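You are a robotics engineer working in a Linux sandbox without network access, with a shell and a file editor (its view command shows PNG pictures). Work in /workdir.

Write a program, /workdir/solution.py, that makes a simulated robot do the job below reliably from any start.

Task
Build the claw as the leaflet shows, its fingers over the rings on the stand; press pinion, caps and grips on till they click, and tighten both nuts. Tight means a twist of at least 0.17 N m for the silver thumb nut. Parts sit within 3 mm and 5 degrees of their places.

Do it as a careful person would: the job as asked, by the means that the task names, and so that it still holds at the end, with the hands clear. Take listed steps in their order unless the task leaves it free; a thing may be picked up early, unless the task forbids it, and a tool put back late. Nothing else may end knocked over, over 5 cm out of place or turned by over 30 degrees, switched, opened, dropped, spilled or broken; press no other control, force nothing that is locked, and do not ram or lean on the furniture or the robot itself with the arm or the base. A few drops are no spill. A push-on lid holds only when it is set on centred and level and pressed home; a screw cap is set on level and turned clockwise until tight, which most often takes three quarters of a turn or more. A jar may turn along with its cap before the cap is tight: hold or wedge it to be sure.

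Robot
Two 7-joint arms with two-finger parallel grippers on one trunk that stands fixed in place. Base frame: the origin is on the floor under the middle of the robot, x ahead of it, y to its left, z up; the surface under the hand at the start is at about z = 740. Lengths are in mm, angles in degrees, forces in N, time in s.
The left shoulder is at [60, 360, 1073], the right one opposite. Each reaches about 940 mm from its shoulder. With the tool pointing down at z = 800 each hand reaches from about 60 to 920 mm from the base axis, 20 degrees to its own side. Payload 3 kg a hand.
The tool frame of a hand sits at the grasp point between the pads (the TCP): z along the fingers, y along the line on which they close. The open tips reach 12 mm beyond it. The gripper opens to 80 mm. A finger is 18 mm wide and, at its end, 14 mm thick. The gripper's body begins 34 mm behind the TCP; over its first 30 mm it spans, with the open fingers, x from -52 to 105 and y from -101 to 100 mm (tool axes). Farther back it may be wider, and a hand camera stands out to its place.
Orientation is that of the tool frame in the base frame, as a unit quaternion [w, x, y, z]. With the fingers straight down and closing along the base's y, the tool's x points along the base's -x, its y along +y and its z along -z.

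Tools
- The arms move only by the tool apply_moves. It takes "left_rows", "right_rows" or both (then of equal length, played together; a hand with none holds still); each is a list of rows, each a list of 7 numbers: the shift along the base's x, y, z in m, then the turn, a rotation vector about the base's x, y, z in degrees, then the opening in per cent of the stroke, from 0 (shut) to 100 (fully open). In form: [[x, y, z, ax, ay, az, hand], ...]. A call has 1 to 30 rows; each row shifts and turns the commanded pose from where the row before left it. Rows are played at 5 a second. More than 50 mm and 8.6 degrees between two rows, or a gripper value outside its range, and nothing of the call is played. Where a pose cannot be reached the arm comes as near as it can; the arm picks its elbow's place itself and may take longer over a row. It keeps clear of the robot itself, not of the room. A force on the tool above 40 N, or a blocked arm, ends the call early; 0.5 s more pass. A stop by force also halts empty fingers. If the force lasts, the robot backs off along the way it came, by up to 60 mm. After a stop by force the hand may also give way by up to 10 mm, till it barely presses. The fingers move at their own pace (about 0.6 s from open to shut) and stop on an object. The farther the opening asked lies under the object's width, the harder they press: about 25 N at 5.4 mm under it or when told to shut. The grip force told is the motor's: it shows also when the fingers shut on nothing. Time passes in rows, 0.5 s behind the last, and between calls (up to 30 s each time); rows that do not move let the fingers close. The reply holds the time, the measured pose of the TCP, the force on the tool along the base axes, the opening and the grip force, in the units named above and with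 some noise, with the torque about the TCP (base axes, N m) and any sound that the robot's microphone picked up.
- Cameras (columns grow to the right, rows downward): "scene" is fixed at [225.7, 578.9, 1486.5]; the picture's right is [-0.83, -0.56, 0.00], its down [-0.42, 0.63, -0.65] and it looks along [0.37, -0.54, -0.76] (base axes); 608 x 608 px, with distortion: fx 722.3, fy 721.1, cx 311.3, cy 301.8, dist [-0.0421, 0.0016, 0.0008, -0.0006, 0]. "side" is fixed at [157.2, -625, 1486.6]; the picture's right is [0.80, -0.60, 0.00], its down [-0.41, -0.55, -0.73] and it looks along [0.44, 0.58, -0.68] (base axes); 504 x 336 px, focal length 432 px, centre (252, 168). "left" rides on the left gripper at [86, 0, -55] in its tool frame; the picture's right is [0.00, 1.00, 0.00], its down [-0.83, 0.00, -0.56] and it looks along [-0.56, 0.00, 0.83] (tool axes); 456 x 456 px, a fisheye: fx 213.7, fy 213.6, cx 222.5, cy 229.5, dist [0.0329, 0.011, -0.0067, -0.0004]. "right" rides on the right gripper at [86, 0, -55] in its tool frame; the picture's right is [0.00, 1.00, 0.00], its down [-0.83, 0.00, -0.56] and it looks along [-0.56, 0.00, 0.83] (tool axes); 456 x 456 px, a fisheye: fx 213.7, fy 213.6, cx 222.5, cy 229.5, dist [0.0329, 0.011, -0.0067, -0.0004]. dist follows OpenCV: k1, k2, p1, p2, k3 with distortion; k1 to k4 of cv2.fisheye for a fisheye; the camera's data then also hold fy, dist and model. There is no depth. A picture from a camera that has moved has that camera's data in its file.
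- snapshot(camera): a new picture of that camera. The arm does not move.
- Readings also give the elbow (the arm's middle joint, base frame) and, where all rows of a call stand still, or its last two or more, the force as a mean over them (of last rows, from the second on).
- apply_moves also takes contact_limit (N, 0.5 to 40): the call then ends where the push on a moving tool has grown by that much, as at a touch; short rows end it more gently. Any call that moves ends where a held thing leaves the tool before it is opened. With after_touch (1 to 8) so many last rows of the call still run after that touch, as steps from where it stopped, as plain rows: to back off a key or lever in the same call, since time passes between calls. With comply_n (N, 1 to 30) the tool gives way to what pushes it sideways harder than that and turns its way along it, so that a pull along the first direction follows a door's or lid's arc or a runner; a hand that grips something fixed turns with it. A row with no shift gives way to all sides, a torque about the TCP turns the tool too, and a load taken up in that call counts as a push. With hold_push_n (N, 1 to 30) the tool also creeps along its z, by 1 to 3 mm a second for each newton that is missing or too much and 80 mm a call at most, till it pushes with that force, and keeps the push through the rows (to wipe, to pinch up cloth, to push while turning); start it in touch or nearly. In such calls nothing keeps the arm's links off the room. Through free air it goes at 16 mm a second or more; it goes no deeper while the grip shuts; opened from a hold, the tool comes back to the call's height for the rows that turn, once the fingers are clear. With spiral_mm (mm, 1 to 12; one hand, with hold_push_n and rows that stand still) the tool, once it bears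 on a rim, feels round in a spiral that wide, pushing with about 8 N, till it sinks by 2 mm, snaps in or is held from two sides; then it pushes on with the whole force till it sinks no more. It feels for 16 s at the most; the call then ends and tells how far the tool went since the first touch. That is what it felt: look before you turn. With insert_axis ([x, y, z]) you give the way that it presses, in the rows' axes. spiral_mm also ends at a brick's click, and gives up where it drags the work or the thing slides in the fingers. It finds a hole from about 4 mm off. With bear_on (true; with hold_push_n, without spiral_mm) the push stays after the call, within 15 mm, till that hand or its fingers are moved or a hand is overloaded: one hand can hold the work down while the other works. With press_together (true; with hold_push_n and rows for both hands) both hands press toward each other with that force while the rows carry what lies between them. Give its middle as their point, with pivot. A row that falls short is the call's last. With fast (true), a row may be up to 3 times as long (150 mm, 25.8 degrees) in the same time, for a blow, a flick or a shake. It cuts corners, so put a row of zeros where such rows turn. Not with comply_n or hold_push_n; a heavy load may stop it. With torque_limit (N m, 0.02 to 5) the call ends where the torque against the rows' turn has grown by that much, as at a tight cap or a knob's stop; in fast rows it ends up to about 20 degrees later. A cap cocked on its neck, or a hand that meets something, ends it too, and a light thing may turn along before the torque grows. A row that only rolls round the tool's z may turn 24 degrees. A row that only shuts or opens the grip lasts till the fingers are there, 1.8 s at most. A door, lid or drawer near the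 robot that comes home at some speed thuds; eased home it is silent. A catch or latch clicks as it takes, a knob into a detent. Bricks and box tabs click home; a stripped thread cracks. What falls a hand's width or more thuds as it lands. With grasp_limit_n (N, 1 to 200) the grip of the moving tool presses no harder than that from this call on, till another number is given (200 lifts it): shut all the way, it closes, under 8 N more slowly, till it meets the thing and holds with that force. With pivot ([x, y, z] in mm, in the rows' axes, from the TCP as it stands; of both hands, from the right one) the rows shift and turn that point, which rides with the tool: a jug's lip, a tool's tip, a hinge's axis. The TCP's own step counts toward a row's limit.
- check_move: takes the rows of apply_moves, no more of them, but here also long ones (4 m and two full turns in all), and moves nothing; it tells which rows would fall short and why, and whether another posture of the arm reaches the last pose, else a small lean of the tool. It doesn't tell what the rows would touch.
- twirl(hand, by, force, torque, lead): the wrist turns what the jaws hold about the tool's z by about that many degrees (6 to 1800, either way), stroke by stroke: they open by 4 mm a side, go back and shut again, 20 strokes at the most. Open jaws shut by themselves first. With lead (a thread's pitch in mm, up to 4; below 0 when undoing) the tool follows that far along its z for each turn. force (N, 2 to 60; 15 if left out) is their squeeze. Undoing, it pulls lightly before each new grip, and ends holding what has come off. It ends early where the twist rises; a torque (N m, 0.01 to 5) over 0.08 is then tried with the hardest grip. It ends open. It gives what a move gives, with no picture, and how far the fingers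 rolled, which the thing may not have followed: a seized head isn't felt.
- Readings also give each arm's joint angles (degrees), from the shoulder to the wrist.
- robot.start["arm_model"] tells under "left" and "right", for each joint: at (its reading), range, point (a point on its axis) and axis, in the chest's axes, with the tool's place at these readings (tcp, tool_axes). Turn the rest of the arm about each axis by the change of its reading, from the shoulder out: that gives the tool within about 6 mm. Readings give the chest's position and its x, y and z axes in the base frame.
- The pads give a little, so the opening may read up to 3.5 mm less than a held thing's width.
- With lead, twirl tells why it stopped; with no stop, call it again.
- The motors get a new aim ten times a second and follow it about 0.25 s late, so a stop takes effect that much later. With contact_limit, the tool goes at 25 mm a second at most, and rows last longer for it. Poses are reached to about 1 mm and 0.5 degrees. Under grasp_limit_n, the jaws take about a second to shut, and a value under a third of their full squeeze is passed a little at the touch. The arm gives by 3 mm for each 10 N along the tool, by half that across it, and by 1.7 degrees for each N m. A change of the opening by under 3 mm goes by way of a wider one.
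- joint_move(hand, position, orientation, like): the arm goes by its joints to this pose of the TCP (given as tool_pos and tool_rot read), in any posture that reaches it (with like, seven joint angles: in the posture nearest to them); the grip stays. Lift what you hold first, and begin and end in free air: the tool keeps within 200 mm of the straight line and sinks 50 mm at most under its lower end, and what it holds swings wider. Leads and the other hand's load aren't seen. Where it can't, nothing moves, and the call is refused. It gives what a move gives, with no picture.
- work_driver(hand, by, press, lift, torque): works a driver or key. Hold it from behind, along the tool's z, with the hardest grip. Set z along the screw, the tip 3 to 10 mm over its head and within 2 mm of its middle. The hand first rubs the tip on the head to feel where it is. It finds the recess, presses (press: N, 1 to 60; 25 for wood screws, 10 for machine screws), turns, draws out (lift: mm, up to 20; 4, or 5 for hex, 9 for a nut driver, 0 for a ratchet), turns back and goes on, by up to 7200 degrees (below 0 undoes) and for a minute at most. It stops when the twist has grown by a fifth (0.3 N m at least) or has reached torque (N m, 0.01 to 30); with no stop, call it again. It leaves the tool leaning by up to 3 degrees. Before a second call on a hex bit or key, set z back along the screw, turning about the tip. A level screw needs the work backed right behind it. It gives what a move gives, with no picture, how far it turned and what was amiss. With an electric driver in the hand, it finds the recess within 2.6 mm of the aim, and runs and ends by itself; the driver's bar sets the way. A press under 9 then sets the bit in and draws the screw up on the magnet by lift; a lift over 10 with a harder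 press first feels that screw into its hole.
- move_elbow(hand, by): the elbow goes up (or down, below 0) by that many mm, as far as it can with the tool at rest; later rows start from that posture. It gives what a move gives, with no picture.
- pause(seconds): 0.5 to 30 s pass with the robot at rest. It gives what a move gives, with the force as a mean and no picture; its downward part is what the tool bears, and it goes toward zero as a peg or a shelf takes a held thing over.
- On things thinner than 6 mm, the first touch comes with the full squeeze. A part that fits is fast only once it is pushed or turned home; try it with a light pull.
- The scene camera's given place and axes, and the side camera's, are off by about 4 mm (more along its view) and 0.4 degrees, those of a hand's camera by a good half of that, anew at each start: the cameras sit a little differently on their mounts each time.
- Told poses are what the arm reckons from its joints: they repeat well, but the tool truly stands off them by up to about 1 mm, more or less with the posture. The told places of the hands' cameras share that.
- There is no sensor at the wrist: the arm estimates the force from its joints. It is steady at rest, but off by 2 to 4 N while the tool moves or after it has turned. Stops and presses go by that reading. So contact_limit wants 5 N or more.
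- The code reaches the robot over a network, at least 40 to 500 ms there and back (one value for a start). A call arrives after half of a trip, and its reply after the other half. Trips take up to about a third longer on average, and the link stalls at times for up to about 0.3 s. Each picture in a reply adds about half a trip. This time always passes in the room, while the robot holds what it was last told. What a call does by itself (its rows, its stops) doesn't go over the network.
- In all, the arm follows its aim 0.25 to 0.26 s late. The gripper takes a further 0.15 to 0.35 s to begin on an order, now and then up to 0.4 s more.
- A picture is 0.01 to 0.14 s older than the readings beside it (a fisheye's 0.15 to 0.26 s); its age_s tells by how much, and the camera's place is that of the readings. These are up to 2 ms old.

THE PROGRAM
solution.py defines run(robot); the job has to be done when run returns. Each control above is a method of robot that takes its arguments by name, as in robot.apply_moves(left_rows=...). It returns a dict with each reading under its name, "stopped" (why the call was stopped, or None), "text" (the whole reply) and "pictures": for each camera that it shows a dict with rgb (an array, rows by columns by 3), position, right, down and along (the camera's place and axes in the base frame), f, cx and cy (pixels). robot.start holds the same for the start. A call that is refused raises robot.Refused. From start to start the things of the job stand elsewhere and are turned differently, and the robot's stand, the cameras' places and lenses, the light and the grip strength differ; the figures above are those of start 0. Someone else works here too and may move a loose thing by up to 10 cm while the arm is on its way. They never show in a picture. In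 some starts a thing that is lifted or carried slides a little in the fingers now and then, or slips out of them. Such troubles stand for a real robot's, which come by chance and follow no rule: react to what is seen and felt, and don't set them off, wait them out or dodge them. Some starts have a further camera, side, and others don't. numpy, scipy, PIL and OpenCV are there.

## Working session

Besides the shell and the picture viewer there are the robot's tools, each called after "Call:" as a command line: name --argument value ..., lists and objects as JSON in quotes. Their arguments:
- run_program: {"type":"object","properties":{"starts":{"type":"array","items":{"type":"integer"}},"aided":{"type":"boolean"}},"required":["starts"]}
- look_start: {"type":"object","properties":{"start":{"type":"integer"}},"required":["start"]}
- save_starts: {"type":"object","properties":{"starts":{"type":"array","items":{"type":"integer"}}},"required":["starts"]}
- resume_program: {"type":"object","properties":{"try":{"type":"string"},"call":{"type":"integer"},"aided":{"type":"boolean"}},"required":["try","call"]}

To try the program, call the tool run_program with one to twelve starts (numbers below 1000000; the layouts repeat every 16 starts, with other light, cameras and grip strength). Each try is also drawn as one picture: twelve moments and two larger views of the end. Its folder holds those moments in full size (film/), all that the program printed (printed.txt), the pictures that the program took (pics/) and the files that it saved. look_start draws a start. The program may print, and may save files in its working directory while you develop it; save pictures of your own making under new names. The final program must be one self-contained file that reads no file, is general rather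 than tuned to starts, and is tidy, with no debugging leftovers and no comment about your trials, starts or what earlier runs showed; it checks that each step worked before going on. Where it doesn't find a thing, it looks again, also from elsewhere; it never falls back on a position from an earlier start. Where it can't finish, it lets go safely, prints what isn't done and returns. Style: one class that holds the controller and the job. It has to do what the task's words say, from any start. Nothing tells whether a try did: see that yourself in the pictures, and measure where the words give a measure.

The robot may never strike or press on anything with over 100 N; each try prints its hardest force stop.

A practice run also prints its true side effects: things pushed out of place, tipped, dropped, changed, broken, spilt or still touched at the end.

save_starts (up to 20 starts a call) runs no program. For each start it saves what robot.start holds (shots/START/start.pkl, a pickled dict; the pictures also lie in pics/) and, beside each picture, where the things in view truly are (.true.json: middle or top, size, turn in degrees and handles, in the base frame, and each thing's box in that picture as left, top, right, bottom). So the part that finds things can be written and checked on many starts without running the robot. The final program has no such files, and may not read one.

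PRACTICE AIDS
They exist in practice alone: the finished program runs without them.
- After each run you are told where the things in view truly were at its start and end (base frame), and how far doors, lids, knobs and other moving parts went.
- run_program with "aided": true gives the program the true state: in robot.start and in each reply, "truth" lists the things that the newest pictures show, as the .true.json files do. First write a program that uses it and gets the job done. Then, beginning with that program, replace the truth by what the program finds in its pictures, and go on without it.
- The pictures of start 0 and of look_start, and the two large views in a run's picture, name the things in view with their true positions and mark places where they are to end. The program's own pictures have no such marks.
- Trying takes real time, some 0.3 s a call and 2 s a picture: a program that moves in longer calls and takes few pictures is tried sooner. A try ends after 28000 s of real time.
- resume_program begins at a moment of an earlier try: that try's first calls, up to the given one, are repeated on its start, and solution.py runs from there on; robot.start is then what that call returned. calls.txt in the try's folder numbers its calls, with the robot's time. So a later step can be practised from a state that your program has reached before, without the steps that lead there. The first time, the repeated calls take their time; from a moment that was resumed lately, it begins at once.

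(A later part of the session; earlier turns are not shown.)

```bash
cd /workdir/src; cat f_job.py
```

```text
# ---------------------------------------------------------------- the job

TRANSIT = DECK + 75
DRAW = 40
TRIES = 10
# The wrist's turn in one stroke, how far a nut sinks for each degree, and the twist in N m to which it is tightened.
STROKE, LEAD, TIGHT = 240, 0.8 / 360, 0.3
# The share of a thing's outline that has to show for it to count as seen.
SEEN = 0.28
# The scores from which something on the table is surely a part, and from which it is worth a closer look.
SURE, FAINT = 0.33, 0.15
# Where the left hand stops to look at the table, with the right one 480 mm beside it.
SWEEPS = [[(505, 360), (645, 360), (780, 360), (780, 120), (645, 120), (505, 120)],
          [(x, y) for y, row in ((120, 1), (300, -1), (480, 1)) for x in (430, 575, 720)[::row]]]


class Setback(Exception):
    """A step did not go as planned."""


class ClawBuilder:
    """Drives the two arms and builds the claw with them."""

    def __init__(self, robot):
        self.robot = robot
        self.readings = dict(robot.start)
        self.mount = dict.fromkeys(HANDS, MOUNT)
        self.offset = dict.fromkeys(HANDS, np.zeros(3))
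        self.opening = {hand: self.width(hand) for hand in HANDS}
        self.push = dict.fromkeys(HANDS, 0.0)
        self.wood = {}
        self.stand = self.leaflet = self.carry = None
        self.trays, self.loose, self.built, self.misses, self.doubts = [], [], [], [], []
        self.clicked = self.drawn = self.stirred = self.done = False

    # ------------------------------------------------------------ readings and moves

    def call(self, control, **arguments):
        try:
            reply = getattr(self.robot, control)(**arguments)
        except self.robot.Refused as refusal:
            raise Setback(f'{control} was refused: {refusal}') from refusal
        self.readings.update(reply)
        self.clicked |= 'snap' in str(reply.get('heard'))
        return reply

    def tool(self, hand):
        matrix = pose(*self.readings[hand + '_tool_pos'] + self.offset[hand])
        matrix[:3, :3] = Rotation.from_quat(np.roll(self.readings[hand + '_tool_rot'], -1)).as_matrix()
        return matrix

    def width(self, hand):
        return self.readings[hand + '_gripper_width']

    def row(self, hand, shift=(0, 0, 0), turn=(0, 0, 0)):
        return np.r_[np.divide(shift, 1000), turn, np.clip(self.opening[hand] / 0.8, 0, 100)].tolist()

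    def rows(self, hand, here, goal, step=45.0):
        """Rows that lead the tool from one pose to another, and one that lets it come to rest."""
        start, end, rows = coordinates(hand, here), coordinates(hand, goal), []
        count = int(max(np.linalg.norm((end - start)[:3]) / step, np.linalg.norm((end - start)[3:]) / 8)) + 1
        for values in np.linspace(start, end, count + 1)[1:]:
            there = from_coordinates(values)
            turn = untwist(there @ inverse(here))[3:]
            parts = int(np.linalg.norm(turn) / 8.55) + 1
            rows += [self.row(hand, (there - here)[:3, 3] / parts, turn / parts)] * parts
            here = there
        return rows + [self.row(hand)]

    def play(self, rows, **options):
        """Plays each hand's rows together; returns whether a limit that was asked for ended them."""
        count = max(map(len, rows.values()))
        rows = {hand + '_rows': own + [self.row(hand)] * (count - len(own)) for hand, own in rows.items()}
        for first in range(0, count, 30):
            batch = {name: own[first:first + 30] for name, own in rows.items()}
            stopped = self.call('apply_moves', **batch, **options)['stopped']
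            if stopped and 'asked' not in stopped:
                raise Setback(stopped)
            if stopped:
                return True
        return False

    def move(self, hand, *goals, step=45.0, rest=2, **options):
        """Leads the tool through the goals, taking back the push that the last move has left."""
        starts, self.push[hand] = (raised(self.tool(hand), -self.push[hand]),) + goals, 0.0
        rows = [row for here, goal in zip(starts, goals) for row in self.rows(hand, here, goal, step)]
        return self.play({hand: rows + [self.row(hand)] * rest}, **options)

    def sink(self, hand, goal, step=2.5):
        """Lowers the tool to the goal, or till it bears on something; returns how far it stays above the goal."""
        while True:
            before = self.tool(hand)[2, 3]
            stopped = self.move(hand, goal, step=step, rest=1, contact_limit=14)
            above = self.tool(hand)[2, 3] - goal[2, 3]
            if not stopped or above < 1 or before - self.tool(hand)[2, 3] < 1:
                self.push[hand] = above if above > 0.7 and not stopped else 0.0
                return above
            goal = raised(self.tool(hand), -above)

    def steer(self, hand, goal, height, share=0.6):
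        """A pose at this height over the goal. It mends just a share of the tool's miss, as short moves overshoot."""
        return pose(*(raised(goal, height) - self.tool(hand))[:3, 3] * (share, share, 1)) @ self.tool(hand)

    def roll(self, hand, by, shift=(0, 0, 0), step=23.0, **options):
        """Turns the upright tool about its own axis, clockwise below 0."""
        count = int(abs(by) / step) + 1
        rows = [self.row(hand, np.divide(shift, count), (0, 0, by / count))] * count
        return self.play({hand: rows + [self.row(hand)] * 2}, **options)

    def jaws(self, hand, opening, squeeze=200):
        self.opening[hand] = opening
        self.play({hand: [self.row(hand)] * 2}, grasp_limit_n=squeeze)

    def let_go(self, hand, opening=0.0):
        """Eases the push, opens the jaws and lifts them clear."""
        self.carry = None
        if self.push[hand] > 1.3:
            self.move(hand, raised(self.tool(hand), -0.5), rest=0)
        self.jaws(hand, max(opening, self.width(hand) + 3.3))
        self.move(hand, raised(self.tool(hand), 12), raised(self.tool(hand), 45), step=12)

    def travel(self, hand, goal):
        """Goes over all things on the table to the goal, once the other hand has made room."""
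        self.park(*HANDS.keys() - {hand})
        self.raise_elbow(hand)
        self.move(hand, *self.way(hand, goal))
        if np.abs(untwist(inverse(goal) @ self.tool(hand))).max() > 4:
            raise Setback(f'the {hand} hand fell short of its goal')

    def way(self, hand, goal):
        """Poses that lead up, across and down to the goal, clear of the leaflet."""
        up, over = (raised(tool, max(TRANSIT - tool[2, 3], 0)) for tool in (self.tool(hand), goal))
        between = map(from_coordinates, np.linspace(coordinates(hand, up), coordinates(hand, over), 16))
        if not self.leaflet or min(clearance(hand, raised(tool, -20), [self.leaflet]) for tool in between) > 5:
            return [up, over, goal]
        back = [pose(min(self.leaflet[1][0, 3] - 110 - tool[0, 3], 0)) @ tool for tool in (up, over)]
        return [up, *back, over, goal]

    def park(self, hand):
        goal = pointing(480, 400 * HANDS[hand], 1000)
        if distance(goal, self.tool(hand)) > 60:
            self.raise_elbow(hand)
            self.move(hand, *self.way(hand, goal)[:-1], rest=0)

    def raise_elbow(self, hand):
        """Lifts an elbow that has begun to sink to the side, where the forearm would sweep the room."""
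        if abs(self.readings[hand + '_joint angles'][2]) > 25:
            with suppress(Setback):
                self.call('move_elbow', hand=hand, by=300)

    def unwind(self, hand):
        """Gives an arm whose shoulder has wound itself up its first posture back."""
        if abs(self.readings[hand + '_joint angles'][2]) > 80:
            self.travel(hand, pointing(600, 130 * HANDS[hand], 1000))
            note('unwind', self.readings[hand + '_joint angles'])
            self.call('joint_move', hand=hand, position=list(self.readings[hand + '_tool_pos']),
                      orientation=list(self.readings[hand + '_tool_rot']),
                      like=list(self.robot.start[hand + '_joint angles']))
            note('unwound', self.readings[hand + '_joint angles'])

    # ------------------------------------------------------------ looking over the table

    def look(self, hand):
        lens = self.call('snapshot', camera=hand)['pictures'][hand]
        rgb, tool = lens['rgb'].astype(np.float32), self.tool(hand)
        return SimpleNamespace(rgb=rgb, grain=grain(rgb, 0.02), lens=lens, hand=hand, tool=tool,
                               camera=tool @ self.mount[hand], width=self.width(hand), wood=self.wood.get(hand))

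    def sweep(self, stops):
        """Pictures of the whole table from both hands."""
        views = []
        for hand in HANDS:
            self.park(hand)
            if not self.carry:
                self.opening[hand] = 80
        for x, y in stops:
            goals = {'left': pointing(x, y, TABLE + 195), 'right': pointing(x, y - 480, TABLE + 195)}
            self.play({hand: self.rows(hand, self.tool(hand), goals[hand]) + [self.row(hand)] * 2 for hand in HANDS})
            views += [self.look(hand) for hand in HANDS]
        return views

    def overlooks(self, hand):
        """Close pictures of the stand from three sides, each taken when it is asked for."""
        for yaw in (0, -80, -160):
            self.opening[hand] = 80
            self.travel(hand, in_reach(hand, self.stand @ pointing(70 + 0.42 * yaw, 0, 76, yaw * HANDS[hand])))
            yield self.look(hand)

    def calibrate(self, hand, views):
        """Finds the camera's mount from the jaws and from the stand seen from three sides; corrects the views."""
        close, mount = list(self.overlooks(hand)), self.mount[hand]
        for _ in range(2):
            mount, stand = tune_mount(close, fit_mount(views + close, mount), self.stand)
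        if hand == 'left':
            self.stand = raised(stand, DECK - stand[2, 3])
        shift = (self.stand - stand)[:3, 3]
        self.mount[hand], self.offset[hand] = mount, self.offset[hand] + shift
        note('mount', hand, untwist(inverse(MOUNT) @ mount), 'offset', shift)
        for view in views:
            view.tool = pose(*shift) @ view.tool
            view.camera = view.tool @ mount

    def survey(self):
        """Calibrates both cameras and finds everything on the table."""
        views = []
        for stops in SWEEPS:
            views += self.sweep(stops)
            whiten(views)
            own = {hand: [view for view in views if view.hand == hand] for hand in HANDS}
            for hand in HANDS:
                self.mount[hand], self.wood[hand] = fit_mount(own[hand], MOUNT), own[hand][0].wood
            for view in views:
                view.camera = view.tool @ self.mount[view.hand]
            self.stand, share = find_stand(views, find_trays(views))
            if share > SEEN:
                break
        else:
            raise Setback('the stand is not to be seen')
        for hand in HANDS:
            self.calibrate(hand, own[hand])
        self.trays = find_trays(views)
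        self.leaflet = SHAPES['easel'], find_leaflet(views, self.stand) @ pose(roll=90)
        keep('setup', (self.mount, self.offset, self.wood, self.stand, [place for _, place in self.trays], self.leaflet[1]))
        self.adopt(find_parts(views, self.relief(), self.missing(), TABLE, upright=True), FAINT)

    def work(self, but=None):
        """The stand and the parts on it."""
        return [(SHAPES['stand'], self.stand)] + solids([part for part in self.built if part is not but], self.stand)

    def relief(self, parts=()):
        relief = relief_of(self.trays + self.work() + solids(parts))
        paint(relief, apply(self.leaflet[1] @ pose(roll=-90), level(box(0, 400, -215, 215), 0)), TABLE + 250)
        return relief

    def missing(self):
        return Counter(kind for kind, _ in LEAFLET[len(self.built):]) - Counter(part.kind for part in self.loose)

    def spot(self, views, *floors):
        """All that may be a missing part on ground of these heights."""
        note('stock', dict(self.missing()), floors)
        keep('stock', (len(views), self.stand, self.built, self.loose, floors))
        return [part for floor in floors for part in find_parts(views, self.relief(), self.missing(), floor)]

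    def adopt(self, found, due):
        """Adds the likeliest finds to the known loose parts; what was looked at in vain before counts for less."""
        def worth(part):
            same = [other for other in self.doubts
                    if other.kind == part.kind and np.linalg.norm(middle_of(other) - middle_of(part)) < 8]
            return part.score * 0.75 ** sum(1 + (lean(part.place @ inverse(other.place)) < 20) for other in same)

        for part in sorted(found, key=lambda part: -worth(part) * len(SHAPES[part.kind].points) ** 0.25):
            apart = gap(apply(part.place, inside_of(part.kind)), solids(self.loose) + self.work()[1:]) > -1
            if apart and worth(part) > due and part.kind in self.missing():
                self.loose.append(part)
                note('  found', part.kind, middle_of(part).round(), part.share, part.score, 'lean', lean(part.place)) if self.built or part.score < 0.3 or lean(part.place) > 1 else 0

    def look_round(self, hand, point):
        """Pictures of the surroundings of a point."""
        self.opening[hand], views = 80, []
        for x, y in ((100, 10), (20, -50), (-10, 45)):
            self.travel(hand, in_reach(hand, pointing(np.clip(point[0] + x, 350, 780), point[1] + y, TABLE + 180)))
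            views.append(self.look(hand))
        return views

    def searches(self, kind, hand, point):
        """Finds from ever more places: round where a hand has lost a part, the table, the stand, and the table anew."""
        def tumbled(near):
            loose, built = ([part for part in parts if COLOURS[part.kind] == COLOURS[kind]] for parts in (self.loose, self.built))
            return find_tumbled(views, self.relief(self.loose), kind, near, solids(loose) + solids(built, self.stand))

        if hand:
            views = self.look_round(hand, point)
            keep('point', point)
            yield self.spot(views, TABLE) + tumbled(point)
        yield self.spot(self.sweep(SWEEPS[0]), TABLE)
        views = list(self.overlooks(self.nearer_hand()))
        yield self.spot(views, TABLE + 12, DECK - 1, DECK + 7, DECK + 14) + tumbled(apply(self.stand, (45, 0, 0)))
        yield self.spot(self.sweep(SWEEPS[1]), TABLE)

    def seek(self, kind, hand=None, point=None):
        """Searches till one more part of this kind is surely found; failing that, it makes do with the likeliest."""
        lacking, found = self.missing()[kind], []
        for more in self.searches(kind, hand, point):
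            found += [part for part in more if part.kind == kind]
            self.adopt(more, SURE)
            if self.missing()[kind] < lacking:
                return
        self.adopt(found, FAINT)

    def find(self, kind):
        """The loose parts of this kind that are still trusted; where there is none, it looks again."""
< truncated lines 292-463 >
...d @ grasp, 5) > 2:
            raise Setback('the jaws met something beside the stud')
        self.jaws(hand, 0)
        self.drawn = True
        self.move(hand, goal @ grasp, step=4)
        note('drawn', (goal - self.stand)[:3, 3], self.width(hand))
        self.stand = goal
        self.let_go(hand, opening)
        self.see_stand(self.look(hand))

    # ------------------------------------------------------------ fitting

    def side(self, seat):
        """The parts on the same half of the claw as this seat, by their kind's last word."""
        return {part.kind.split()[-1]: part for part in self.built if side_of(part.seat) == side_of(seat)}

    def aim(self, kind, seat):
        """The seat as the play of the parts under and beside it has left it."""
        side = self.side(seat)
        moved = {name: part.place @ inverse(part.seat) for name, part in side.items()}
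        if kind == 'arm' and self.built[-1].kind == 'arm':
            return seat @ pose(yaw=-swing(self.built[-1]) / 2)
        if kind == 'pinion':
            return pose(*apply(moved['servo'], seat[:3, 3]), heading(seat) - 1.8 * swing(side['arm']))
        if kind in ('cap', 'grip'):
            return moved['finger'] @ seat
        if kind in FINGERS:
            due = np.array([apply(side[name].seat, (50, 0, 0)) for name in BARS])
            pins = np.array([apply(side[name].place, (50, 0, 0)) for name in BARS])
            turn = np.degrees(np.cross(unit(due[1] - due[0]), unit(pins[1] - pins[0]))[2])
            return pose(*pins.mean(0), turn) @ pose(*-due.mean(0)) @ seat
        return seat

    def sight(self, seat):
        """Looks at the carried part and its seat; returns the place that it is due in and its place in the tool."""
        carry = self.carry
        view, kind = self.look(carry.hand), carry.part.kind
        held = self.see_held(view)
        others = [(SHAPES[kind], view.tool @ held)]
        self.see_stand(view, others)
        for part in self.built:
            if part.kind in SUPPORTS.get(kind, ()) and (kind == 'arm' or side_of(part.seat) == side_of(seat)):
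                self.see_built(view, part, others)
        place = self.stand @ self.aim(kind, seat) @ pose(yaw=carry.turn)
        if clearance(carry.hand, place @ inverse(held), [self.leaflet] + self.work(), carry.width, 1) < -2:
            raise Setback(f'the {kind} has slid too far in the jaws')
        return place, held

    def insert(self, seat):
        """Lowers the carried part onto its seat; where it bears on something instead, it is tried a little aside."""
        hand, kind = self.carry.hand, self.carry.part.kind
        entry, self.clicked = ENTRIES[kind] - RELEASES[kind], False
        self.travel(hand, raised(self.stand @ seat @ pose(yaw=self.carry.turn) @ inverse(self.carry.held), entry + 20))
        for forth, across, yaw in FEELS:
            place, held = self.sight(seat)
            ahead, aside = unit((place @ inverse(held))[:3, :2].T * (1, 1, 0))
            home = pose(*forth * ahead + across * aside) @ place @ pose(yaw=yaw * TURNS.get(kind, 0)) @ inverse(held)
            self.move(hand, raised(home, entry + 7), step=5)
            self.move(hand, self.steer(hand, home, entry + 1.5), step=3, rest=1)
            note('  over2', untwist(inverse(place) @ self.tool(hand) @ held))
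            above = self.sink(hand, self.steer(hand, home, max(entry - 4, 0)), 2)
            note('  entry', untwist(inverse(place) @ self.tool(hand) @ held), 'above', above)
            if above < 1.5:
                for depth in (2, 3.5, 5, 7) if kind in PRESSED else (2 if kind == 'nut' else 0.3,):
                    if not self.clicked:
                        above = self.sink(hand, self.steer(hand, home, -depth, 0)) - depth
                        note('  down ', untwist(inverse(place) @ self.tool(hand) @ held), self.clicked)
                if self.clicked or above < 2.5:
                    return
            self.move(hand, self.steer(hand, home, entry + 2, 0), raised(home, entry + 20), step=6)
        raise Setback(f'the {kind} does not go onto its place')

    def add(self, kind, seat):
        """Takes a part of this kind and puts it on its seat. One that lies badly is laid down elsewhere first."""
        part = min(self.find(kind), key=lambda part: (part.score < SURE, distance(self.stand @ seat, part.place)))
        release = raised(seat, RELEASES[kind])
        plan = self.plan(part, release)
        while plan.cost > (1e3 if part.moves else 20) or middle_of(part)[2] > DECK:
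            note('relocate', plan.cost)
            plan = self.plan(part)
            x, y, z = apply(inverse(self.stand), middle_of(part))
            if plan.cost > 35 and not self.drawn and x > 100 and abs(y) < 160 and z < -30:
                self.draw_near()
                plan = self.plan(part)
            self.pick(plan)
            self.put_down()
            plan = self.plan(part, release)
        if kind in FINGERS or self.stirred:
            self.line_up()
            plan = self.plan(part, release)
        self.pick(plan)
        self.insert(release)
        self.count_in(seat, self.clicked)
        if kind == 'nut':
            turn = np.clip(wrist_roll(plan.hand, self.tool(plan.hand)) + 150, 0, 90)
            part.rise -= LEAD * turn
            self.roll(plan.hand, -turn, step=8)
        self.let_go(plan.hand, plan.release)

    def count_in(self, seat, clicked=False):
        """Counts the carried part among those on the stand; unless it has clicked, that has yet to be checked."""
        part, hand, self.carry = self.carry.part, self.carry.hand, None
        part.seat, part.hand, part.rise = seat, hand, RELEASES['nut'] * (part.kind == 'nut')
        part.place = self.aim(part.kind, raised(seat, part.rise))
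        part.checked, part.fast = clicked, clicked or part.kind not in PRESSED + ('nut',)
        self.built.append(part)

    def check(self, part):
        """Makes sure that the part last put on is there (a bare pin looks much like a cap); if not, it is sought."""
        seat = self.stand @ part.seat
        close = [self.look(part.hand)] if distance(self.tool(part.hand), seat) < 120 else []
        for view in chain(close, self.overlooks(part.hand)):
            self.see_stand(view)
            if self.see_built(view, part):
                part.checked = part.kind != 'cap' or colour_match([view], 'cap', self.stand @ part.place) > 0.3
            if part.checked:
                return
        self.built.pop()
        self.stirred = True
        self.seek(part.kind, part.hand, seat[:3, 3])
        raise Setback(f'the {part.kind} is not in its place')

    def press(self, part):
        """Pushes on a part with the shut jaws till it clicks."""
        part.place = raised(part.place, (part.seat - part.place)[2, 3])
        top = raised(self.stand @ part.place, SHAPES[part.kind].prisms[-1].high)
        hand, tool = plan_reach(top, range(0, 360, 30), [self.leaflet] + self.work(), 0)
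        self.opening[hand], self.clicked = 0, False
        self.travel(hand, raised(tool, 20))
        for depth in (2, 5, 8):
            if not self.clicked:
                self.sink(hand, raised(tool, -depth))
        part.fast = part.checked = self.clicked
        part.hand = hand
        self.let_go(hand)
        if not part.fast:
            raise Setback(f'the {part.kind} does not click')

    def tighten(self, nut):
        """Runs a nut down with a light grip and tightens it with a hard one, four times over as the twist reads roughly."""
        hand, axis = nut.hand, self.stand @ nut.seat @ pointing(0, 0, 17.5)
        axis = pointing(*axis[:3, 3], mid_yaw(hand, axis) + STROKE / 2)
        self.opening[hand] = 30
        self.travel(hand, raised(axis, 25))
        nut.checked = False
        if self.sink(hand, self.steer(hand, axis, nut.rise), 5) > 2.5:
            raise Setback('the jaws met something beside the nut')
        while nut.rise > 0.25:
            self.jaws(hand, 0, squeeze=12)
            if abs(self.width(hand) - 24) > 3:
                raise Setback('the jaws did not shut on the nut')
            turn = min((nut.rise - 0.2) / LEAD, STROKE)
            self.roll(hand, -turn, (0, 0, -1.5 * LEAD * turn))
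            nut.rise -= LEAD * turn
            note('  stroke', nut.rise, (inverse(self.stand) @ self.tool(hand))[:3, 3], self.width(hand))
            self.jaws(hand, 30)
            shift = (self.steer(hand, axis, nut.rise, 0.4) - self.tool(hand))[:3, 3]
            self.roll(hand, STROKE / 2 - wrist_roll(hand, self.tool(hand)), shift)
        felt = []
        while felt.count(True) < 4 and felt.count(False) < 5:
            self.jaws(hand, 0)
            note('  yaw', coordinates(hand, self.tool(hand))[5], self.readings[hand + '_gripper_force'])
            felt.append(self.roll(hand, -40, step=1.5, torque_limit=TIGHT - 0.02 * felt.count(False)))
            note('  twist', felt, coordinates(hand, self.tool(hand))[5], (inverse(self.stand) @ self.tool(hand))[:3, 3])
            self.jaws(hand, 30)
        self.move(hand, raised(self.tool(hand), 45), step=12)
        self.check(nut)
        nut.rise = max((nut.place - nut.seat)[2, 3], 0)
        nut.fast = felt.count(True) == 4 and nut.rise < 1.2
        if not nut.fast:
            raise Setback('the nut is not tight')

    def straighten(self, part, due):
        """Swings a part of the claw to this angle, by shutting the jaws on it or its pin where that is due."""
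        line, height = (0, 25) if part.kind == 'grip' else (35 * side_of(part.seat), 18)
        pivot = part.seat if part.kind in BARS else part.seat @ pose(yaw=line) @ pose(-50)
        pin = raised(pivot @ pose(yaw=due) @ pose(50), height - pivot[2, 3])
        hand, tool = plan_reach(self.stand @ pin, (0, 180), [self.leaflet] + self.work(part), 18)
        end, beyond = inverse(self.stand) @ tool, swing(part) - np.clip(swing(part), due - 3.5, due + 3.5)
        start = pivot @ pose(yaw=beyond) @ inverse(pivot) @ end
        self.opening[hand] = 28
        self.travel(hand, raised(self.stand @ start, 30))
        self.see_stand(self.look(hand))
        self.move(hand, raised(self.stand @ start, 14), step=6)
        if self.sink(hand, self.steer(hand, self.stand @ start, 0), 4) > 2:
            raise Setback(f'the jaws met something beside the {part.kind}')
        self.jaws(hand, 0, squeeze=6)
        if beyond:
            self.move(hand, self.stand @ end, step=2)
        note('straighten', part.kind, swing(part), due, hand, untwist(inverse(self.stand @ end) @ self.tool(hand)), self.width(hand))
        self.let_go(hand, self.width(hand) + 8)

    def line_up(self):
        """Swings both halves of the claw back to their places; returns how far the worst part stays off."""
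        sides, self.stirred = [self.side(pose(y=y)) for y in (1, -1)], False
        parts = [side.get('cap') or side.get('finger') or side['arm'] for side in sides if 'arm' in side]
        parts += [side['link'] for side in sides if 'link' in side and 'finger' not in side]
        parts += [side['grip'] for side in sides if 'grip' in side]
        for mends_left in range(5, -1, -1):
            unseen = parts
            for view in self.overlooks(self.nearer_hand()):
                self.see_stand(view)
                unseen = [part for part in unseen if not self.see_built(view, part)]
                if not unseen:
                    break
            else:
                raise Setback(f'the {unseen[0].kind} on the stand is not to be seen')
            dues = [(part, swing(self.side(part.seat)['arm']) if part.kind == 'link' else 0) for part in parts]
            note('line up', [(part.kind, round(float(astray(part, due)), 1)) for part, due in dues])
            off = [(part, due) for part, due in dues if astray(part, due) > (1.05 if part.kind == 'link' else 1.5)]
            if not off or not mends_left:
                return max((astray(part, due) for part, due in dues), default=0)
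            self.straighten(*off[0])

    # ------------------------------------------------------------ the course of the job

    def recover(self):
        """Frees the hands after a setback, and looks for a part that one of them has lost."""
        if self.carry:
            hand, kind, self.stirred = self.carry.hand, self.carry.part.kind, True
            due, seat = LEAFLET[len(self.built)]
            self.jaws(hand, 0)
            if self.width(hand) > min(self.carry.width - 3, 6):
                self.put_down()
            elif kind == due and distance(self.tool(hand) @ self.carry.held, self.stand @ seat) < 80:
                self.count_in(seat)
            else:
                self.let_go(hand)
                self.seek(kind, hand, self.tool(hand)[:3, 3])
        for hand in HANDS:
            if not self.opening[hand]:
                self.let_go(hand, self.width(hand) + 6)
            elif self.tool(hand)[2, 3] < DECK + 45:
                self.move(hand, raised(self.tool(hand), 45), step=12)

    def advance(self):
        """Does the next thing that the job needs."""
        last = self.built[-1] if self.built else None
        if not self.leaflet:
            self.survey()
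        elif not (last or self.drawn) and spare_reach(self.nearer_hand(), self.stand @ pointing(STUDS[1], 0, 30)) < 15:
            self.draw_near()
        elif last and not last.checked:
            self.check(last)
        elif last and not last.fast:
            (self.tighten if last.kind == 'nut' else self.press)(last)
        elif len(self.built) < len(LEAFLET):
            note('=====', len(self.built), LEAFLET[len(self.built)][0])
            self.add(*LEAFLET[len(self.built)])
        elif self.line_up() < 2.3:
            self.done = True
        else:
            raise Setback('the fingers do not stay over the rings')

    def build(self):
        """Works through the leaflet, trying each step again after a setback, and ends with both hands clear."""
        setbacks, upset = Counter(), None
        while not self.done and setbacks[len(self.built)] < TRIES:
            try:
                if upset:
                    self.recover()
                    upset = None
                self.advance()
            except Setback as setback:
                note('SETBACK', setback)
                setbacks[len(self.built)] += 1
                upset = setback
        if not self.done:
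            undone = [part.kind for part in self.built if not part.fast] + [kind for kind, _ in LEAFLET[len(self.built):]]
            print(f'Stopped because {upset}. Not done: {", ".join(undone + ["fingers over the rings"])}.')
            with suppress(Setback):
                self.recover()
        for hand in HANDS:
            with suppress(Setback):
                self.park(hand)
        if self.done:
            print('The claw is built.')


def run(robot):
    ClawBuilder(robot).build()
```

```bash
cd /workdir/src; cat d_table.py
```

```text
# ---------------------------------------------------------------- the table from above

TABLE = 740.0
DECK = TABLE + 48
CORNER = np.array([260, -624])
SIZE = (800, 1248)


def whiten(views):
    """Gives each view the gain that turns the table's wood to a grey of 1."""
    for hand in {view.hand for view in views}:
        own = [view for view in views if view.hand == hand]
        colours = np.vstack([cv2.blur(view.rgb, (5, 5))[30:260:5, 120:340:5].reshape(-1, 3) for view in own]) + 1
        tints = np.log(colours[:, ::2] / colours[:, 1:2])
        warm = (tints[:, 0] - tints[:, 1] > 0.05) & (colours[:, 1] > 50)
        wood = np.median(colours[warm, 1]) * np.exp(np.insert(np.median(tints[warm], 0), 1, 0))
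        for view in own:
            view.wood = wood


def from_above(views, heights):
    """The views blended on a surface, a pixel to the mm: its tints, and the grain of its edges."""
    ground = level(np.mgrid[3.5:SIZE[0]:8, 3.5:SIZE[1]:8].reshape(2, -1).T + CORNER, np.min(heights))
    ground = ground.reshape(SIZE[0] // 8, -1, 3)
    above = np.broadcast_to(np.float32(heights - np.min(heights)), SIZE)
    total = np.full(SIZE + (6,), 1e-12, np.float32) * np.float32((1, 1, 1, 0, 0, 1))
    for view in views:
        steep = unit(view.camera[:3, 3] - ground)[..., 2]
        steep *= (steep > 0.55) & ndimage.binary_erosion(in_sight(view, ground))
        for rows, columns in ndimage.find_objects(np.uint8(steep > 0)):
            fine = np.s_[8 * rows.start:8 * rows.stop, 8 * columns.start:8 * columns.stop]
            low, high = (pixels(view, ground[rows, columns] + (0, 0, z)) for z in (0, 1))
            places, slopes, share = (cv2.resize(np.float32(item), None, fx=8, fy=8)
                                     for item in (low, high - low, steep[rows, columns] ** 14))
            image = sample(view.rgb, places + slopes * above[fine][..., None])
            layers = [image / np.float32(view.wood), grain(image, 0.02), np.ones_like(share)]
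            total[fine] += np.dstack(layers) * share[..., None]
    total /= total[..., 5:]
    tints = tint(cv2.blur(total[..., :3], (3, 3)))
    tints[..., 2] -= lighting(tints)
    return SimpleNamespace(tints=tints, grain=total[..., 3:5] * np.float32((-1, 1)))


def lighting(tints):
    """The lightness of the wood round each pixel."""
    coarse = tints[4::8, 4::8]
    wood = np.float32((np.abs(coarse[..., :2]) < (0.05, 0.07)).all(-1) & coarse[..., :2].any(-1))
    light, weight = (cv2.GaussianBlur(layer, (0, 0), 6) for layer in (coarse[..., 2] * wood, wood))
    return cv2.resize(light / (weight + 1e-3), None, fx=8, fy=8)


def tint(colours):
    """Redness, blueness and lightness, as logarithms."""
    red, green, blue = np.moveaxis(np.log(np.maximum(colours, 0) + 0.08), -1, 0)
    return np.stack([red - green, blue - green, (red + green + blue) / 3], -1)


def likeness(tints, kind):
    shades = np.float32(COLOURS[kind]).reshape(-1, 2, 3)
    return np.exp(-0.5 * np.min([(((tints - colour) / spread) ** 2).sum(-1) for colour, spread in shades], 0))


def nearest(views, point, count):
    """The views that show this point from closest by."""
    seeing = [view for view in views if in_sight(view, np.array([point]))[0]]
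    return sorted(seeing, key=lambda view: np.linalg.norm(view.camera[:3, 3] - point))[:count]


def paint(canvas, polygon, value):
    cv2.fillPoly(canvas, [np.round((polygon[:, 1::-1] - CORNER[::-1]) * 16).astype(np.int32)], value, shift=4)


def best_rectangle(weights, length, width, yaws):
    """The place of the rectangle that holds most of the weights and has least of them round it."""
    small = cv2.resize(weights.astype(np.float32), None, fx=0.25, fy=0.25, interpolation=cv2.INTER_AREA)
    cells = level(np.mgrid[-45:46, -45:46].reshape(2, -1).T * 4, 0)
    found = []
    for yaw in yaws:
        outside = (np.abs(apply(pose(yaw=-yaw), cells)[:, :2]) - (length / 2, width / 2)).max(1)
        sums = cv2.filter2D(small, -1, ((outside < 0) * 2.0 - (outside < 12)).reshape(91, 91))
        x, y = np.array(np.unravel_index(sums.argmax(), sums.shape)) * 4 + 1.5 + CORNER
        found.append((sums.max(), pose(x, y, TABLE, yaw)))
    return max(found, key=lambda item: item[0])[1]


def find_trays(views):
    """The two trays, as (shape, place)."""
    tints, trays = from_above(views, TABLE + 7).tints, []
    for kind in ('blue tray', 'dark tray'):
        place = best_rectangle(likeness(tints, kind), 246, 218, range(-90, 90, 3))
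        close = nearest(views, place[:3, 3], 4)
        place = search(close, SHAPES[kind], [place @ pose(yaw=yaw) for yaw in (-1, 0, 1)], lattice(3, 1))[0][1]
        trays.append((SHAPES[kind], refine(close, SHAPES[kind], place, (3, 3, 0, 0, 0, 2))[0]))
    return trays


def find_stand(views, trays):
    """The place of the stand, and the share of its outline that was seen."""
    dark = likeness(from_above(views, DECK).tints, 'stand')
    for _, place in trays:
        paint(dark, apply(place, level(box(-140, 140, -125, 125), 0)), 0)
    middle = best_rectangle(dark, 150, 116, range(-45, 46, 3))
    close = nearest(views, middle[:3, 3], 3)
    places = [middle @ pose(yaw=yaw) @ pose(-13, 0, DECK - TABLE) for yaw in np.arange(-7.5, 8, 0.75)]
    place = search(close, SHAPES['stand'], places, lattice(16, 1))[0][1]
    return refine(close, SHAPES['stand'], place, (3, 3, 0, 0, 0, 2))


def find_leaflet(views, stand):
    """The middle of the leaflet's foot, which is where the paper begins beyond the stand."""
    tints = from_above(views, TABLE).tints
    paper = np.minimum(tints[..., 2], 0.6) + 2 * np.minimum(tints[..., 1] - tints[..., 0], 0.15)
    grid = np.stack(np.meshgrid(np.arange(150, 330), np.arange(-380, 381, 4), [0], indexing='ij'), -1)[:, :, 0]
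    found = []
    for yaw in np.arange(-12, 12.1, 0.5):
        frame = pose(*stand[:2, 3], TABLE, yaw)
        strip = sample(paper, (apply(frame, grid)[..., :2] - CORNER)[..., ::-1])
        rise = ndimage.uniform_filter1d(np.clip(strip[4:] - strip[:-4], -0.3, 0.3), 105, axis=1, mode='constant')
        row, column = np.unravel_index(rise.argmax(), rise.shape)
        found.append((rise.max(), frame @ pose(*grid[row + 2, column])))
    foot, slope = max(found, key=lambda item: item[0])[1], pose(pitch=-63)
    sheet = search(views, SHAPES['sheet'], [foot @ slope], lattice(10, 1))[0][1]
    sheet = refine(views, SHAPES['sheet'], sheet, (3, 3, 0, 0, 0, 1), frame=foot)[0]
    return sheet @ inverse(slope)


def cells_of(points):
    return tuple(np.moveaxis(np.clip(points[..., :2] - CORNER + 0.5, 0, np.array(SIZE) - 1).astype(int), -1, 0))


def relief_of(things):
    """The heights of the table and of upright things on it."""
    relief = np.full(SIZE, TABLE, np.float32)
    tops = [apply(place, level(body.outline, body.high)) for shape, place in things for body in shape.prisms]
    for top in sorted(tops, key=lambda points: points[0, 2]):
        paint(relief, top, top[0, 2])
    return relief


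def lyings(relief, kind, place):
    """The ways in which the part may lie here: flat on most of the ground under it, or over a step in it."""
    centre, points = apply(place, SHAPES[kind].centre), apply(place, SHAPES[kind].points)
    lifts, low = relief[cells_of(points)] - points[:, 2], points[:, 2].min()
    found = [pose(z=np.percentile(relief[cells_of(points[points[:, 2] < low + 1.5])], 50, method='nearest') - low) @ place]
    faces = ConvexHull(np.vstack([np.c_[(points - centre)[:, :2], lifts], (0, 0, lifts.min() - 50)])).equations
    faces = faces[faces[:, 2] > 0.75]
    for spot in ((0, 0), (3, 0), (-3, 0), (0, 3), (0, -3))[:5 * len(faces)]:
        x, y, z, offset = faces[((faces[:, :2] @ spot + faces[:, 3]) / faces[:, 2]).argmax()]
        tip = unit(np.array([-y, x, 0])) * np.degrees(np.arccos(min(z, 1)))
        lying = twist(np.r_[centre - (0, 0, offset / z), tip]) @ pose(*-centre) @ place
        if all(np.abs(untwist(inverse(other) @ lying)).max() > 1.5 for other in found):
            found.append(lying)
    return found


def inside_of(kind):
    """Points just under the top of a part's main body, beside the label if it has one."""
    body = SHAPES[kind].prisms[0]
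    points = np.argwhere(body.depth[::6, ::6] > (0 if kind == 'pinion' else 2)) * 6 * SHAPES[kind].cell + body.corner
    return level(points[(points[:, 0] > -2) | (kind != 'servo')], body.high - 2)


def colour_match(views, kind, place):
    """How much of the part's silhouette has the part's colour, from 0 to 1."""
    points = apply(place, inside_of(kind))
    likes = [likeness(tint(sample(view.rgb, pixels(view, points)[None])[0] / view.wood), kind)[in_sight(view, points)]
             for view in views]
    return np.mean(np.concatenate(likes + [[0]]) > 0.08)


def sightings(layer, kind, rest, allowed, count):
    """Places where the table, seen from above, shows the part's colour and its outline in this resting pose."""
    points, tangents, _, _ = edges_seen(SHAPES[kind], apply(inverse(rest), (0, 0, 1e4)))
    points, tangents, inner = apply(rest, points), tangents @ rest[:3, :3].T, apply(rest, inside_of(kind))
    height = 2 * round(np.percentile(points[:, 2], 60) / 2)
    some = np.flatnonzero(np.abs(points[:, 2] - height) < 5)
    some = some[::len(some) // 70 + 1]
    top = layer(height)
    grains, colour = top.grain.view(np.complex64)[..., 0], np.minimum(1.5 * likeness(top.tints, kind) ** 0.5, 1)
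    radius = np.linalg.norm(points[:, :2], axis=1).max()
    period = max(PERIODS[kind], 1) if abs(rest[2, 2]) > 0.99 else 360
    yaws = np.arange(0, period, min(130 / radius, 9 if period > 36 else 4))
    gate = (cv2.blur(colour, (11, 11)) * np.abs(cv2.blur(np.abs(grains), (int(radius) + 8,) * 2)) ** 0.5 * allowed).ravel()
    middles = np.flatnonzero(gate > 0.1)
    middles = np.sort(middles[np.argsort(-gate[middles])[:min(500000 // len(yaws), 30000)]])

    def under(image, offsets):
        return image.take(middles[:, None] + np.round(offsets[:, :2]).astype(int) @ (SIZE[1], 1), mode='clip')

    scores = []
    for yaw in yaws:
        wanted = doubled(apply(pose(yaw=yaw + 90), tangents[some])) @ (1, -1j)
        edges = (under(grains, apply(pose(yaw=yaw), points[some])) @ np.complex64(wanted / np.abs(wanted).sum())).real
        filled = under(colour, apply(pose(yaw=yaw), inner[::len(inner) // 24 + 1])).mean(1)
        scores.append((edges + (0.5 if kind == 'pinion' else 0.02)) * filled ** 2)
    scores, middles, places = np.array(scores), np.stack(np.unravel_index(middles, SIZE), -1) + CORNER, []
    while len(places) < count and scores.max(initial=0) > 0.05:
        turn, best = np.unravel_index(scores.argmax(), scores.shape)
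        places.append(pose(*middles[best], 0, yaws[turn]) @ rest)
        scores[np.ix_(np.abs(wrap(yaws - yaws[turn], period)) < 90,
                      np.linalg.norm(middles - middles[best], axis=1) < max(10, 0.7 * radius))] = 0
    return places


def fit_part(views, kind, rest, places, reach, others=()):
    """Fits a part within this reach of the best of some places, which may be tipped off its resting pose."""
    shape, fits = SHAPES[kind], []
    turn = 5 if PERIODS[kind] or abs(rest[2, 2]) < 0.99 else 0
    for place in places:
        tipped = lean(place @ inverse(rest)) > 1
        turns = [place @ pose(yaw=yaw) for yaw in (range(-18, 18, 3) if kind == 'pinion' else [0])]
        start = search(views, shape, turns, lattice(reach, 0.5), others)[0][1]
        slack = (3, 3, 0.5, 2, 2, turn) if tipped else (3, 3, 0, 0, 0, turn)
        fitted, share = refine(views, shape, start, slack, others, frame=pose(*apply(start, shape.centre)))
        turned = pose(yaw=heading(fitted @ inverse(place))) @ rest
        share *= (0.9 if tipped else 1) * (1.4 if kind == 'pinion' else 1)
        fits.append(SimpleNamespace(kind=kind, place=fitted, share=share, moves=0,
                                    rest=pose(*apply(fitted, shape.centre) - apply(turned, shape.centre)) @ turned))
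    part = max(fits, key=lambda fit: fit.share)
    part.score = part.share * colour_match(views, kind, part.place) ** 0.5 * (1 if lean(rest) < 0.01 else 0.8)
    return part


def find_parts(views, relief, wanted, floor, upright=False):
    """All that may be a wanted part on ground of about this height; upright leaves out those that lie otherwise."""
    layer = lru_cache(2)(lambda height: from_above(views, np.clip(relief, floor, floor + 4) + height))
    allowed, found = (relief >= floor) & (relief < floor + 12.3), []
    for kind, count in wanted.items():
        for rest in RESTS[kind][:1 if upright else None]:
            for place in sightings(layer, kind, rest, allowed, count + 4):
                close = nearest(views, apply(place, SHAPES[kind].centre) + (0, 0, floor), 4)
                close = [view for view in close if view.hand == close[0].hand]
                found.append(fit_part(close[:3], kind, place, lyings(relief, kind, place), 2.5))
    return found


def patches(view, kind, known):
    """A picture that is 1 in patches of the part's colour, -1 outside them, and 0 on the known things."""
    tints = tint(cv2.blur(view.rgb, (3, 3)) / view.wood)
    rivals = [likeness(tints, other) for other in COLOURS if COLOURS[other] != COLOURS[kind]]
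    own = ndimage.binary_opening(likeness(tints, kind) > np.max(rivals, 0).clip(0.003))
    labels, _ = ndimage.label(ndimage.binary_closing(own, iterations=2))
    own = (np.bincount(labels.ravel()) < 4 * np.ptp(SHAPES[kind].points, axis=0).max() ** 2)[labels] & (labels > 0)
    image = np.float32(own)
    if kind == 'servo':
        foot_or_label = likeness(tints, 'grip') + likeness(tints, 'dark tray') + likeness(tints, 'cap') > 0.2
        own = own | foot_or_label & (ndimage.distance_transform_edt(~own) < 25)
        image = np.maximum(image, np.float32(0.4 * own))
    for shape, place in known:
        for body, share in product(shape.prisms, (0, 0.5, 1)):
            rim = apply(place, level(body.outline, body.low + share * (body.high - body.low)))
            cv2.fillPoly(image, [np.int32(pixels(view, rim) + 0.5)], 0)
    return cv2.GaussianBlur(image - ~own, (0, 0), 1.5)


def wander(views, images, relief, shape, middles, random):
    """Poses of a shape's middle, the best first, that have wandered at random till the shape covers the patches."""
    points, normals = surface(shape, 90)

    def cover(middles, turns):
        world, facing = middles[:, None] + (points - shape.centre) @ turns.transpose(0, 2, 1), normals @ turns.transpose(0, 2, 1)
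        total = -np.clip(relief[cells_of(world)] - world[..., 2] - 1, 0, 8) / 4
        for view, image in zip(views, images):
            toward = facing @ unit(view.camera[:3, 3] - middles)[..., None]
            total += np.maximum(toward[..., 0], 0) * sample(image, pixels(view, world))
        return total.mean(1)

    turns = Rotation.from_quat(random.normal(size=(len(middles), 4))).as_matrix()
    scores = cover(middles, turns)
    radii = np.sqrt(points.var(0).sum() - points.var(0))
    for step, count in np.geomspace((10, len(middles)), (0.7, 150), 300):
        shifts, spins = step * random.normal(size=(2, len(scores), 3)) * random.random((2, len(scores), 1))
        moved, turned = middles + shifts, turns @ Rotation.from_rotvec(spins / radii).as_matrix()
        tried = cover(moved, turned)
        better = (tried > scores) & (moved[:, 2] < DECK + 40)
        middles[better], turns[better], scores[better] = moved[better], turned[better], tried[better]
        middles, turns, scores = (item[np.argsort(-scores)[:int(count)]] for item in (middles, turns, scores))
    while True:
        best = scores.argmax()
        yield np.vstack([np.c_[turns[best], middles[best]], (0, 0, 0, 1)])
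        scores[(np.linalg.norm(middles - middles[best], axis=1) < 6) & ((turns * turns[best]).sum((1, 2)) > 2.8)] -= 9


def find_tumbled(views, relief, kind, point, known):
    """All that may be this part at any slant near a point: it is laid over patches of its colour, then onto edges."""
    shape, random = SHAPES[kind], np.random.default_rng(0)
    images = [patches(view, kind, known) for view in views]
    faces, normals = surface(shape, 90)
    core = faces - 1.5 * normals

    def coloured(points):
        return np.mean([(sample(image, pixels(view, points)) > -0.1) & in_sight(view, points)
                        for view, image in zip(views, images)], 0)

    def fit(middle):
        place = middle @ pose(roll=180 * (kind in TWO_FACED and lean(middle) > 90)) @ pose(*-shape.centre)
        place = search(views, shape, [place], np.mgrid[-3:4, -3:4, -6:7].reshape(3, -1).T)[0][1]
        place = refine(views, shape, place, (2, 2, 2, 8, 8, 8), frame=middle)[0]
        part, points = fit_part(views, kind, place, [place], 1), apply(place, shape.points)
        likely = (0.8 - lean(place) / 2500) * (1 if points[:, 2].min() > TABLE - 3 else 0.5)
        part.score = part.share * likely * min(1.4 * coloured(apply(place, core)[None]).mean(), 1) ** 2
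        return part

    def refit(part, change):
        return fit(part.place @ pose(*shape.centre) @ change)

    spots = random.uniform((-135, -135, 2), (135, 135, 85), (400, 400, 3)) + (*point[:2], TABLE)
    spots = spots[(coloured(spots) > 0.6) & (spots[..., 2] > relief[cells_of(spots)])]
    if not len(spots):
        return []
    found = [fit(middle) for middle in islice(wander(views, images, relief, shape, random.choice(spots, 2000), random), 10)]
    found += [refit(part, pose(roll=roll)) for part in found[:1] + best_of(found, 2) for roll in range(30, 360, 30)]
    for _ in range(20):
        found.append(refit(*best_of(found, 1), twist(random.normal(0, (1, 1, 1, 8, 8, 5)))))
    return found


def best_of(parts, count):
    return sorted(parts, key=lambda part: -part.score)[:count]


def middle_of(part):
    return apply(part.place, SHAPES[part.kind].centre)


def hidden(part, tool, things):
    """Whether these things hide much of a part from the camera of a hand at this pose."""
    points, eye = apply(part.place, SHAPES[part.kind].points[::11]), (tool @ MOUNT)[:3, 3]
    behind = [covered(shape, apply(inverse(place), points), apply(inverse(place), eye), -1) for shape, place in things]
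    return np.any(behind, 0).mean() > 0.4


def solids(parts, frame=np.eye(4)):
    return [(SHAPES[part.kind], frame @ part.place) for part in parts]
```

```bash
cd /workdir/src; sed -n 290,465p f_job.py
```

```text
    def find(self, kind):
        """The loose parts of this kind that are still trusted; where there is none, it looks again."""
        def known():
            return [part for part in self.loose if part.kind == kind]

        for part in known():
            if part.score < FAINT:
                self.forget(part)
        if not known():
            self.seek(kind)
        if not known():
            self.doubts = []
            raise Setback(f'no {kind} is to be seen')
        return known()

    def forget(self, part):
        self.loose = [other for other in self.loose if other is not part]
        self.doubts.append(part)

    def nearer_hand(self):
        return 'left' if self.stand[1, 3] > 0 else 'right'

    # ------------------------------------------------------------ looking closely

    def see_loose(self, part, hand, reach):
        """Finds the exact place of a loose part; one that has gone is forgotten and looked for round about."""
        if hidden(part, self.tool(hand), self.work()):
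            return
        places = lyings(self.relief(), part.kind, part.rest) + [part.place]
        seen = fit_part([self.look(hand)], part.kind, part.rest, places, reach, self.work())
        note('  loose', untwist(inverse(part.place) @ seen.place), seen.share, seen.score)
        keep('loose', (part.kind, seen.place, seen.share))
        if seen.share < SEEN:
            self.forget(part)
            self.seek(part.kind, hand, middle_of(part))
            raise Setback(f'the {part.kind} is not where it was seen')
        before, part.place, part.rest = part.place, seen.place, seen.rest
        if distance(before, part.place) > 3.5 or lean(inverse(before) @ part.place) > 9:
            raise Setback(f'the {part.kind} lies otherwise than it seemed')

    def see_held(self, view):
        """Finds where the carried part sits in the jaws, between which it may have slid and tipped."""
        kind, held = self.carry.part.kind, self.carry.held
        seen, share = fit_held(view, kind, held)
        note('  held', untwist(seen @ inverse(held)), share, 'w', view.width)
        keep('held', (kind, view.tool @ held, view.tool @ seen, share))
        if share < 0.7 * SEEN or abs(view.width + 1 - self.carry.width) > 2.5:
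            raise Setback(f'the {kind} has shifted in the jaws')
        return seen

    def see_stand(self, view, others=()):
        """Finds the exact place of the stand; if it has been moved far, it is looked for on the whole table."""
        shape, others = SHAPES['stand'], self.work()[1:] + list(others)
        for shifts, yaws, due in (([0], [0], 1.3 * SEEN), ((-9, 0, 9), range(-6, 7), SEEN)):
            places = [self.stand @ pose(x, y, 0, yaw) for x, y, yaw in product(shifts, shifts, yaws)]
            starts = self.stand, search([view], shape, places, lattice(4.5, 0.5), others)[0][1]
            fits = [refine([view], shape, start, (2, 2, 0.3, 0, 0, 1), others, raised(start, DECK - start[2, 3]))
                    for start in starts]
            place, share = max(fits, key=lambda fit: fit[1])
            note('  stand', untwist(inverse(self.stand) @ place)[[0, 1, 5]], 'z', place[2, 3] - DECK, share)
            if share > due:
                self.stand = place
                keep('stand', place)
                return
        place, share = find_stand(self.sweep(SWEEPS[0]), self.trays)
        if share > SEEN:
            self.stand = place
        raise Setback('the stand is not where it was')

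    def see_built(self, view, part, others=()):
        """Finds how a part on the stand lies within its play; returns whether it was seen."""
        (shift, rise, turn), shape = PLAY[part.kind], SHAPES[part.kind]
        others = self.work(part)[1:] + list(others)
        for reach, due in ((5, SEEN), (30, 1.5 * SEEN))[:1 if self.carry else 2]:
            places = [self.stand @ place for place in leeway(part, reach)]
            start = search([view], shape, places, lattice(2 * shift, 0.5), others)[0][1]
            prior = min(places, key=lambda place: np.linalg.norm(untwist(inverse(place) @ start)))
            seen, share = refine([view], shape, start, (shift, shift, rise, 0, 0, turn), others, prior)
            note('  built', part.kind, untwist(inverse(self.stand @ part.seat) @ seen)[[0, 1, 2, 5]], share)
            keep('built', (part.kind, seen, share))
            if share > due:
                part.place = inverse(self.stand) @ seen
                return True
        return False

    # ------------------------------------------------------------ carrying

    def plan(self, part, seat=None):
        """The best way to carry a part to its seat or, without one, just to take it."""
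        period = PERIODS[part.kind] or 15
        goals = {} if seat is None else {turn: self.stand @ seat @ pose(yaw=turn) for turn in range(0, 360, period)}
        there = [self.leaflet] + self.work()
        near = [other for other in self.loose if other is not part and distance(other.place, part.place) < 260]
        around = there + self.trays + solids(near)
        return plan_carry(part, goals, around, there, apply(self.stand, (60, 0, 0)), self.misses)

    def pick(self, plan):
        """Looks at the part from two heights, takes it and lifts it. Each try that fails halves the trust in it."""
        part = plan.part
        part.score /= 2
        if plan.cost == np.inf or part.moves > 8:
            raise Setback(f'the jaws find no good hold on the {part.kind}')
        hand = plan.hand
        note('pick', part.kind, hand, 'cost', plan.cost, 'at', part.place[:3, 3].round(), 'grasp', plan.grasp[:3, 3].round(1), 'tool', coordinates(hand, part.place @ plan.grasp)[3:].round(), 'open', plan.opening - plan.width, getattr(plan, 'release', 0) - plan.width)
        self.unwind(hand)
        self.opening[hand] = plan.opening
        self.misses.append(part.place @ plan.grasp)
        self.travel(hand, raised(part.place @ plan.grasp, LOOKS[0]))
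        self.misses.pop()
        self.see_loose(part, hand, 6)
        self.move(hand, raised(part.place @ plan.grasp, LOOKS[1]), step=20)
        self.see_loose(part, hand, 2)
        goal = part.place @ plan.grasp
        self.misses.append(goal)
        if self.sink(hand, goal, 5) > 2:
            raise Setback(f'the jaws met something beside the {part.kind}')
        if plan.aside:
            self.jaws(hand, 0, squeeze=6)
        self.jaws(hand, 0)
        x, _, z = (inverse(self.tool(hand)) @ goal)[:3, 3]
        note('  shut', untwist(inverse(self.tool(hand)) @ goal), 'w', self.width(hand))
        if abs(self.width(hand) + 1 - plan.width) > 2.5:
            raise Setback(f'the jaws did not shut on the {part.kind}')
        self.misses.pop()
        self.loose = [other for other in self.loose if other is not part]
        self.carry, plan.held = plan, pose(x, plan.aside, z) @ inverse(plan.grasp)
        self.move(hand, raised(self.tool(hand), 25), step=10, rest=0)

    def free_spot(self, kind):
        """A spot of bare table within both hands' reach that has room for this part and the hand."""
        relief, side = self.relief(self.loose), HANDS[self.carry.hand]
        for tool in self.misses:
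            relief[cells_of(tool[:3, 3])] = DECK
        radius = np.linalg.norm((SHAPES[kind].points - SHAPES[kind].centre)[:, :2], axis=1).max()
        spots = level(np.mgrid[390:601:5, -150:301:5].reshape(2, -1).T * (1, side), TABLE)
        bare, low = (ndimage.distance_transform_edt(relief < TABLE + rise)[cells_of(spots)] for rise in (1, 30))
        away = np.linalg.norm(spots - (470, 20 * side, TABLE), axis=1)
        return spots[np.argmax(np.minimum(bare - radius, 35) + np.minimum(low - radius, 120) / 2 - away / 20)]

    def put_down(self):
        """Lays the carried part on a free spot, from where it can be taken anew."""
        hand, part, held, width = self.carry.hand, self.carry.part, self.carry.held, self.carry.width
        seat = next(seat for kind, seat in LEAFLET[len(self.built):] if kind == part.kind)
        goal = plan_rest(hand, part.kind, held, width, self.free_spot(part.kind), heading(self.stand @ seat))
        self.misses.append(goal)
        self.travel(hand, raised(goal, 40))
        above = self.sink(hand, goal, 5)
        note('put down', (goal @ held)[:3, 3].round(), 'lean', lean(goal @ held), 'above', above)
        if above > 7:
            raise Setback(f'the {part.kind} met something on its way down')
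        self.misses.pop()
        self.let_go(hand, width + 10)
        if lean(goal @ held) > 30:
            self.seek(part.kind, hand, goal[:3, 3])
            raise Setback(f'the {part.kind} was let go on its side')
        part.place = part.rest = pose(*(goal @ held)[:2, 3], TABLE, heading(goal @ held))
        part.moves, part.score = part.moves + 1, 1.0
        self.loose.append(part)

    def draw_near(self):
        """Draws the stand a little closer by its rear stud, between the trays; parts in its way are moved first."""
        foot = level(SHAPES['stand'].prisms[1].points, -44)
        goal = max((self.stand @ pose(*polar(-DRAW, angle)) for angle in (0, -10, 10, -20, 20)),
                   key=lambda place: min(gap(apply(place, foot), self.trays), 4))
        for part in list(self.loose):
            if gap(apply(part.place, SHAPES[part.kind].points), [(SHAPES['stand'], goal)]) < 9:
                self.pick(self.plan(part))
                self.put_down()
        hand = self.nearer_hand()
        grasp = pointing(STUDS[0], 0, 28.5 if self.built else 15, -90 * HANDS[hand])
        opening = self.opening[hand] = 32 if self.built else 16
        self.travel(hand, raised(self.stand @ grasp, 35))
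        self.see_stand(self.look(hand))
        if self.sink(hand, self.stand @ grasp, 5) > 2:
            raise Setback('the jaws met something beside the stud')
        self.jaws(hand, 0)
```

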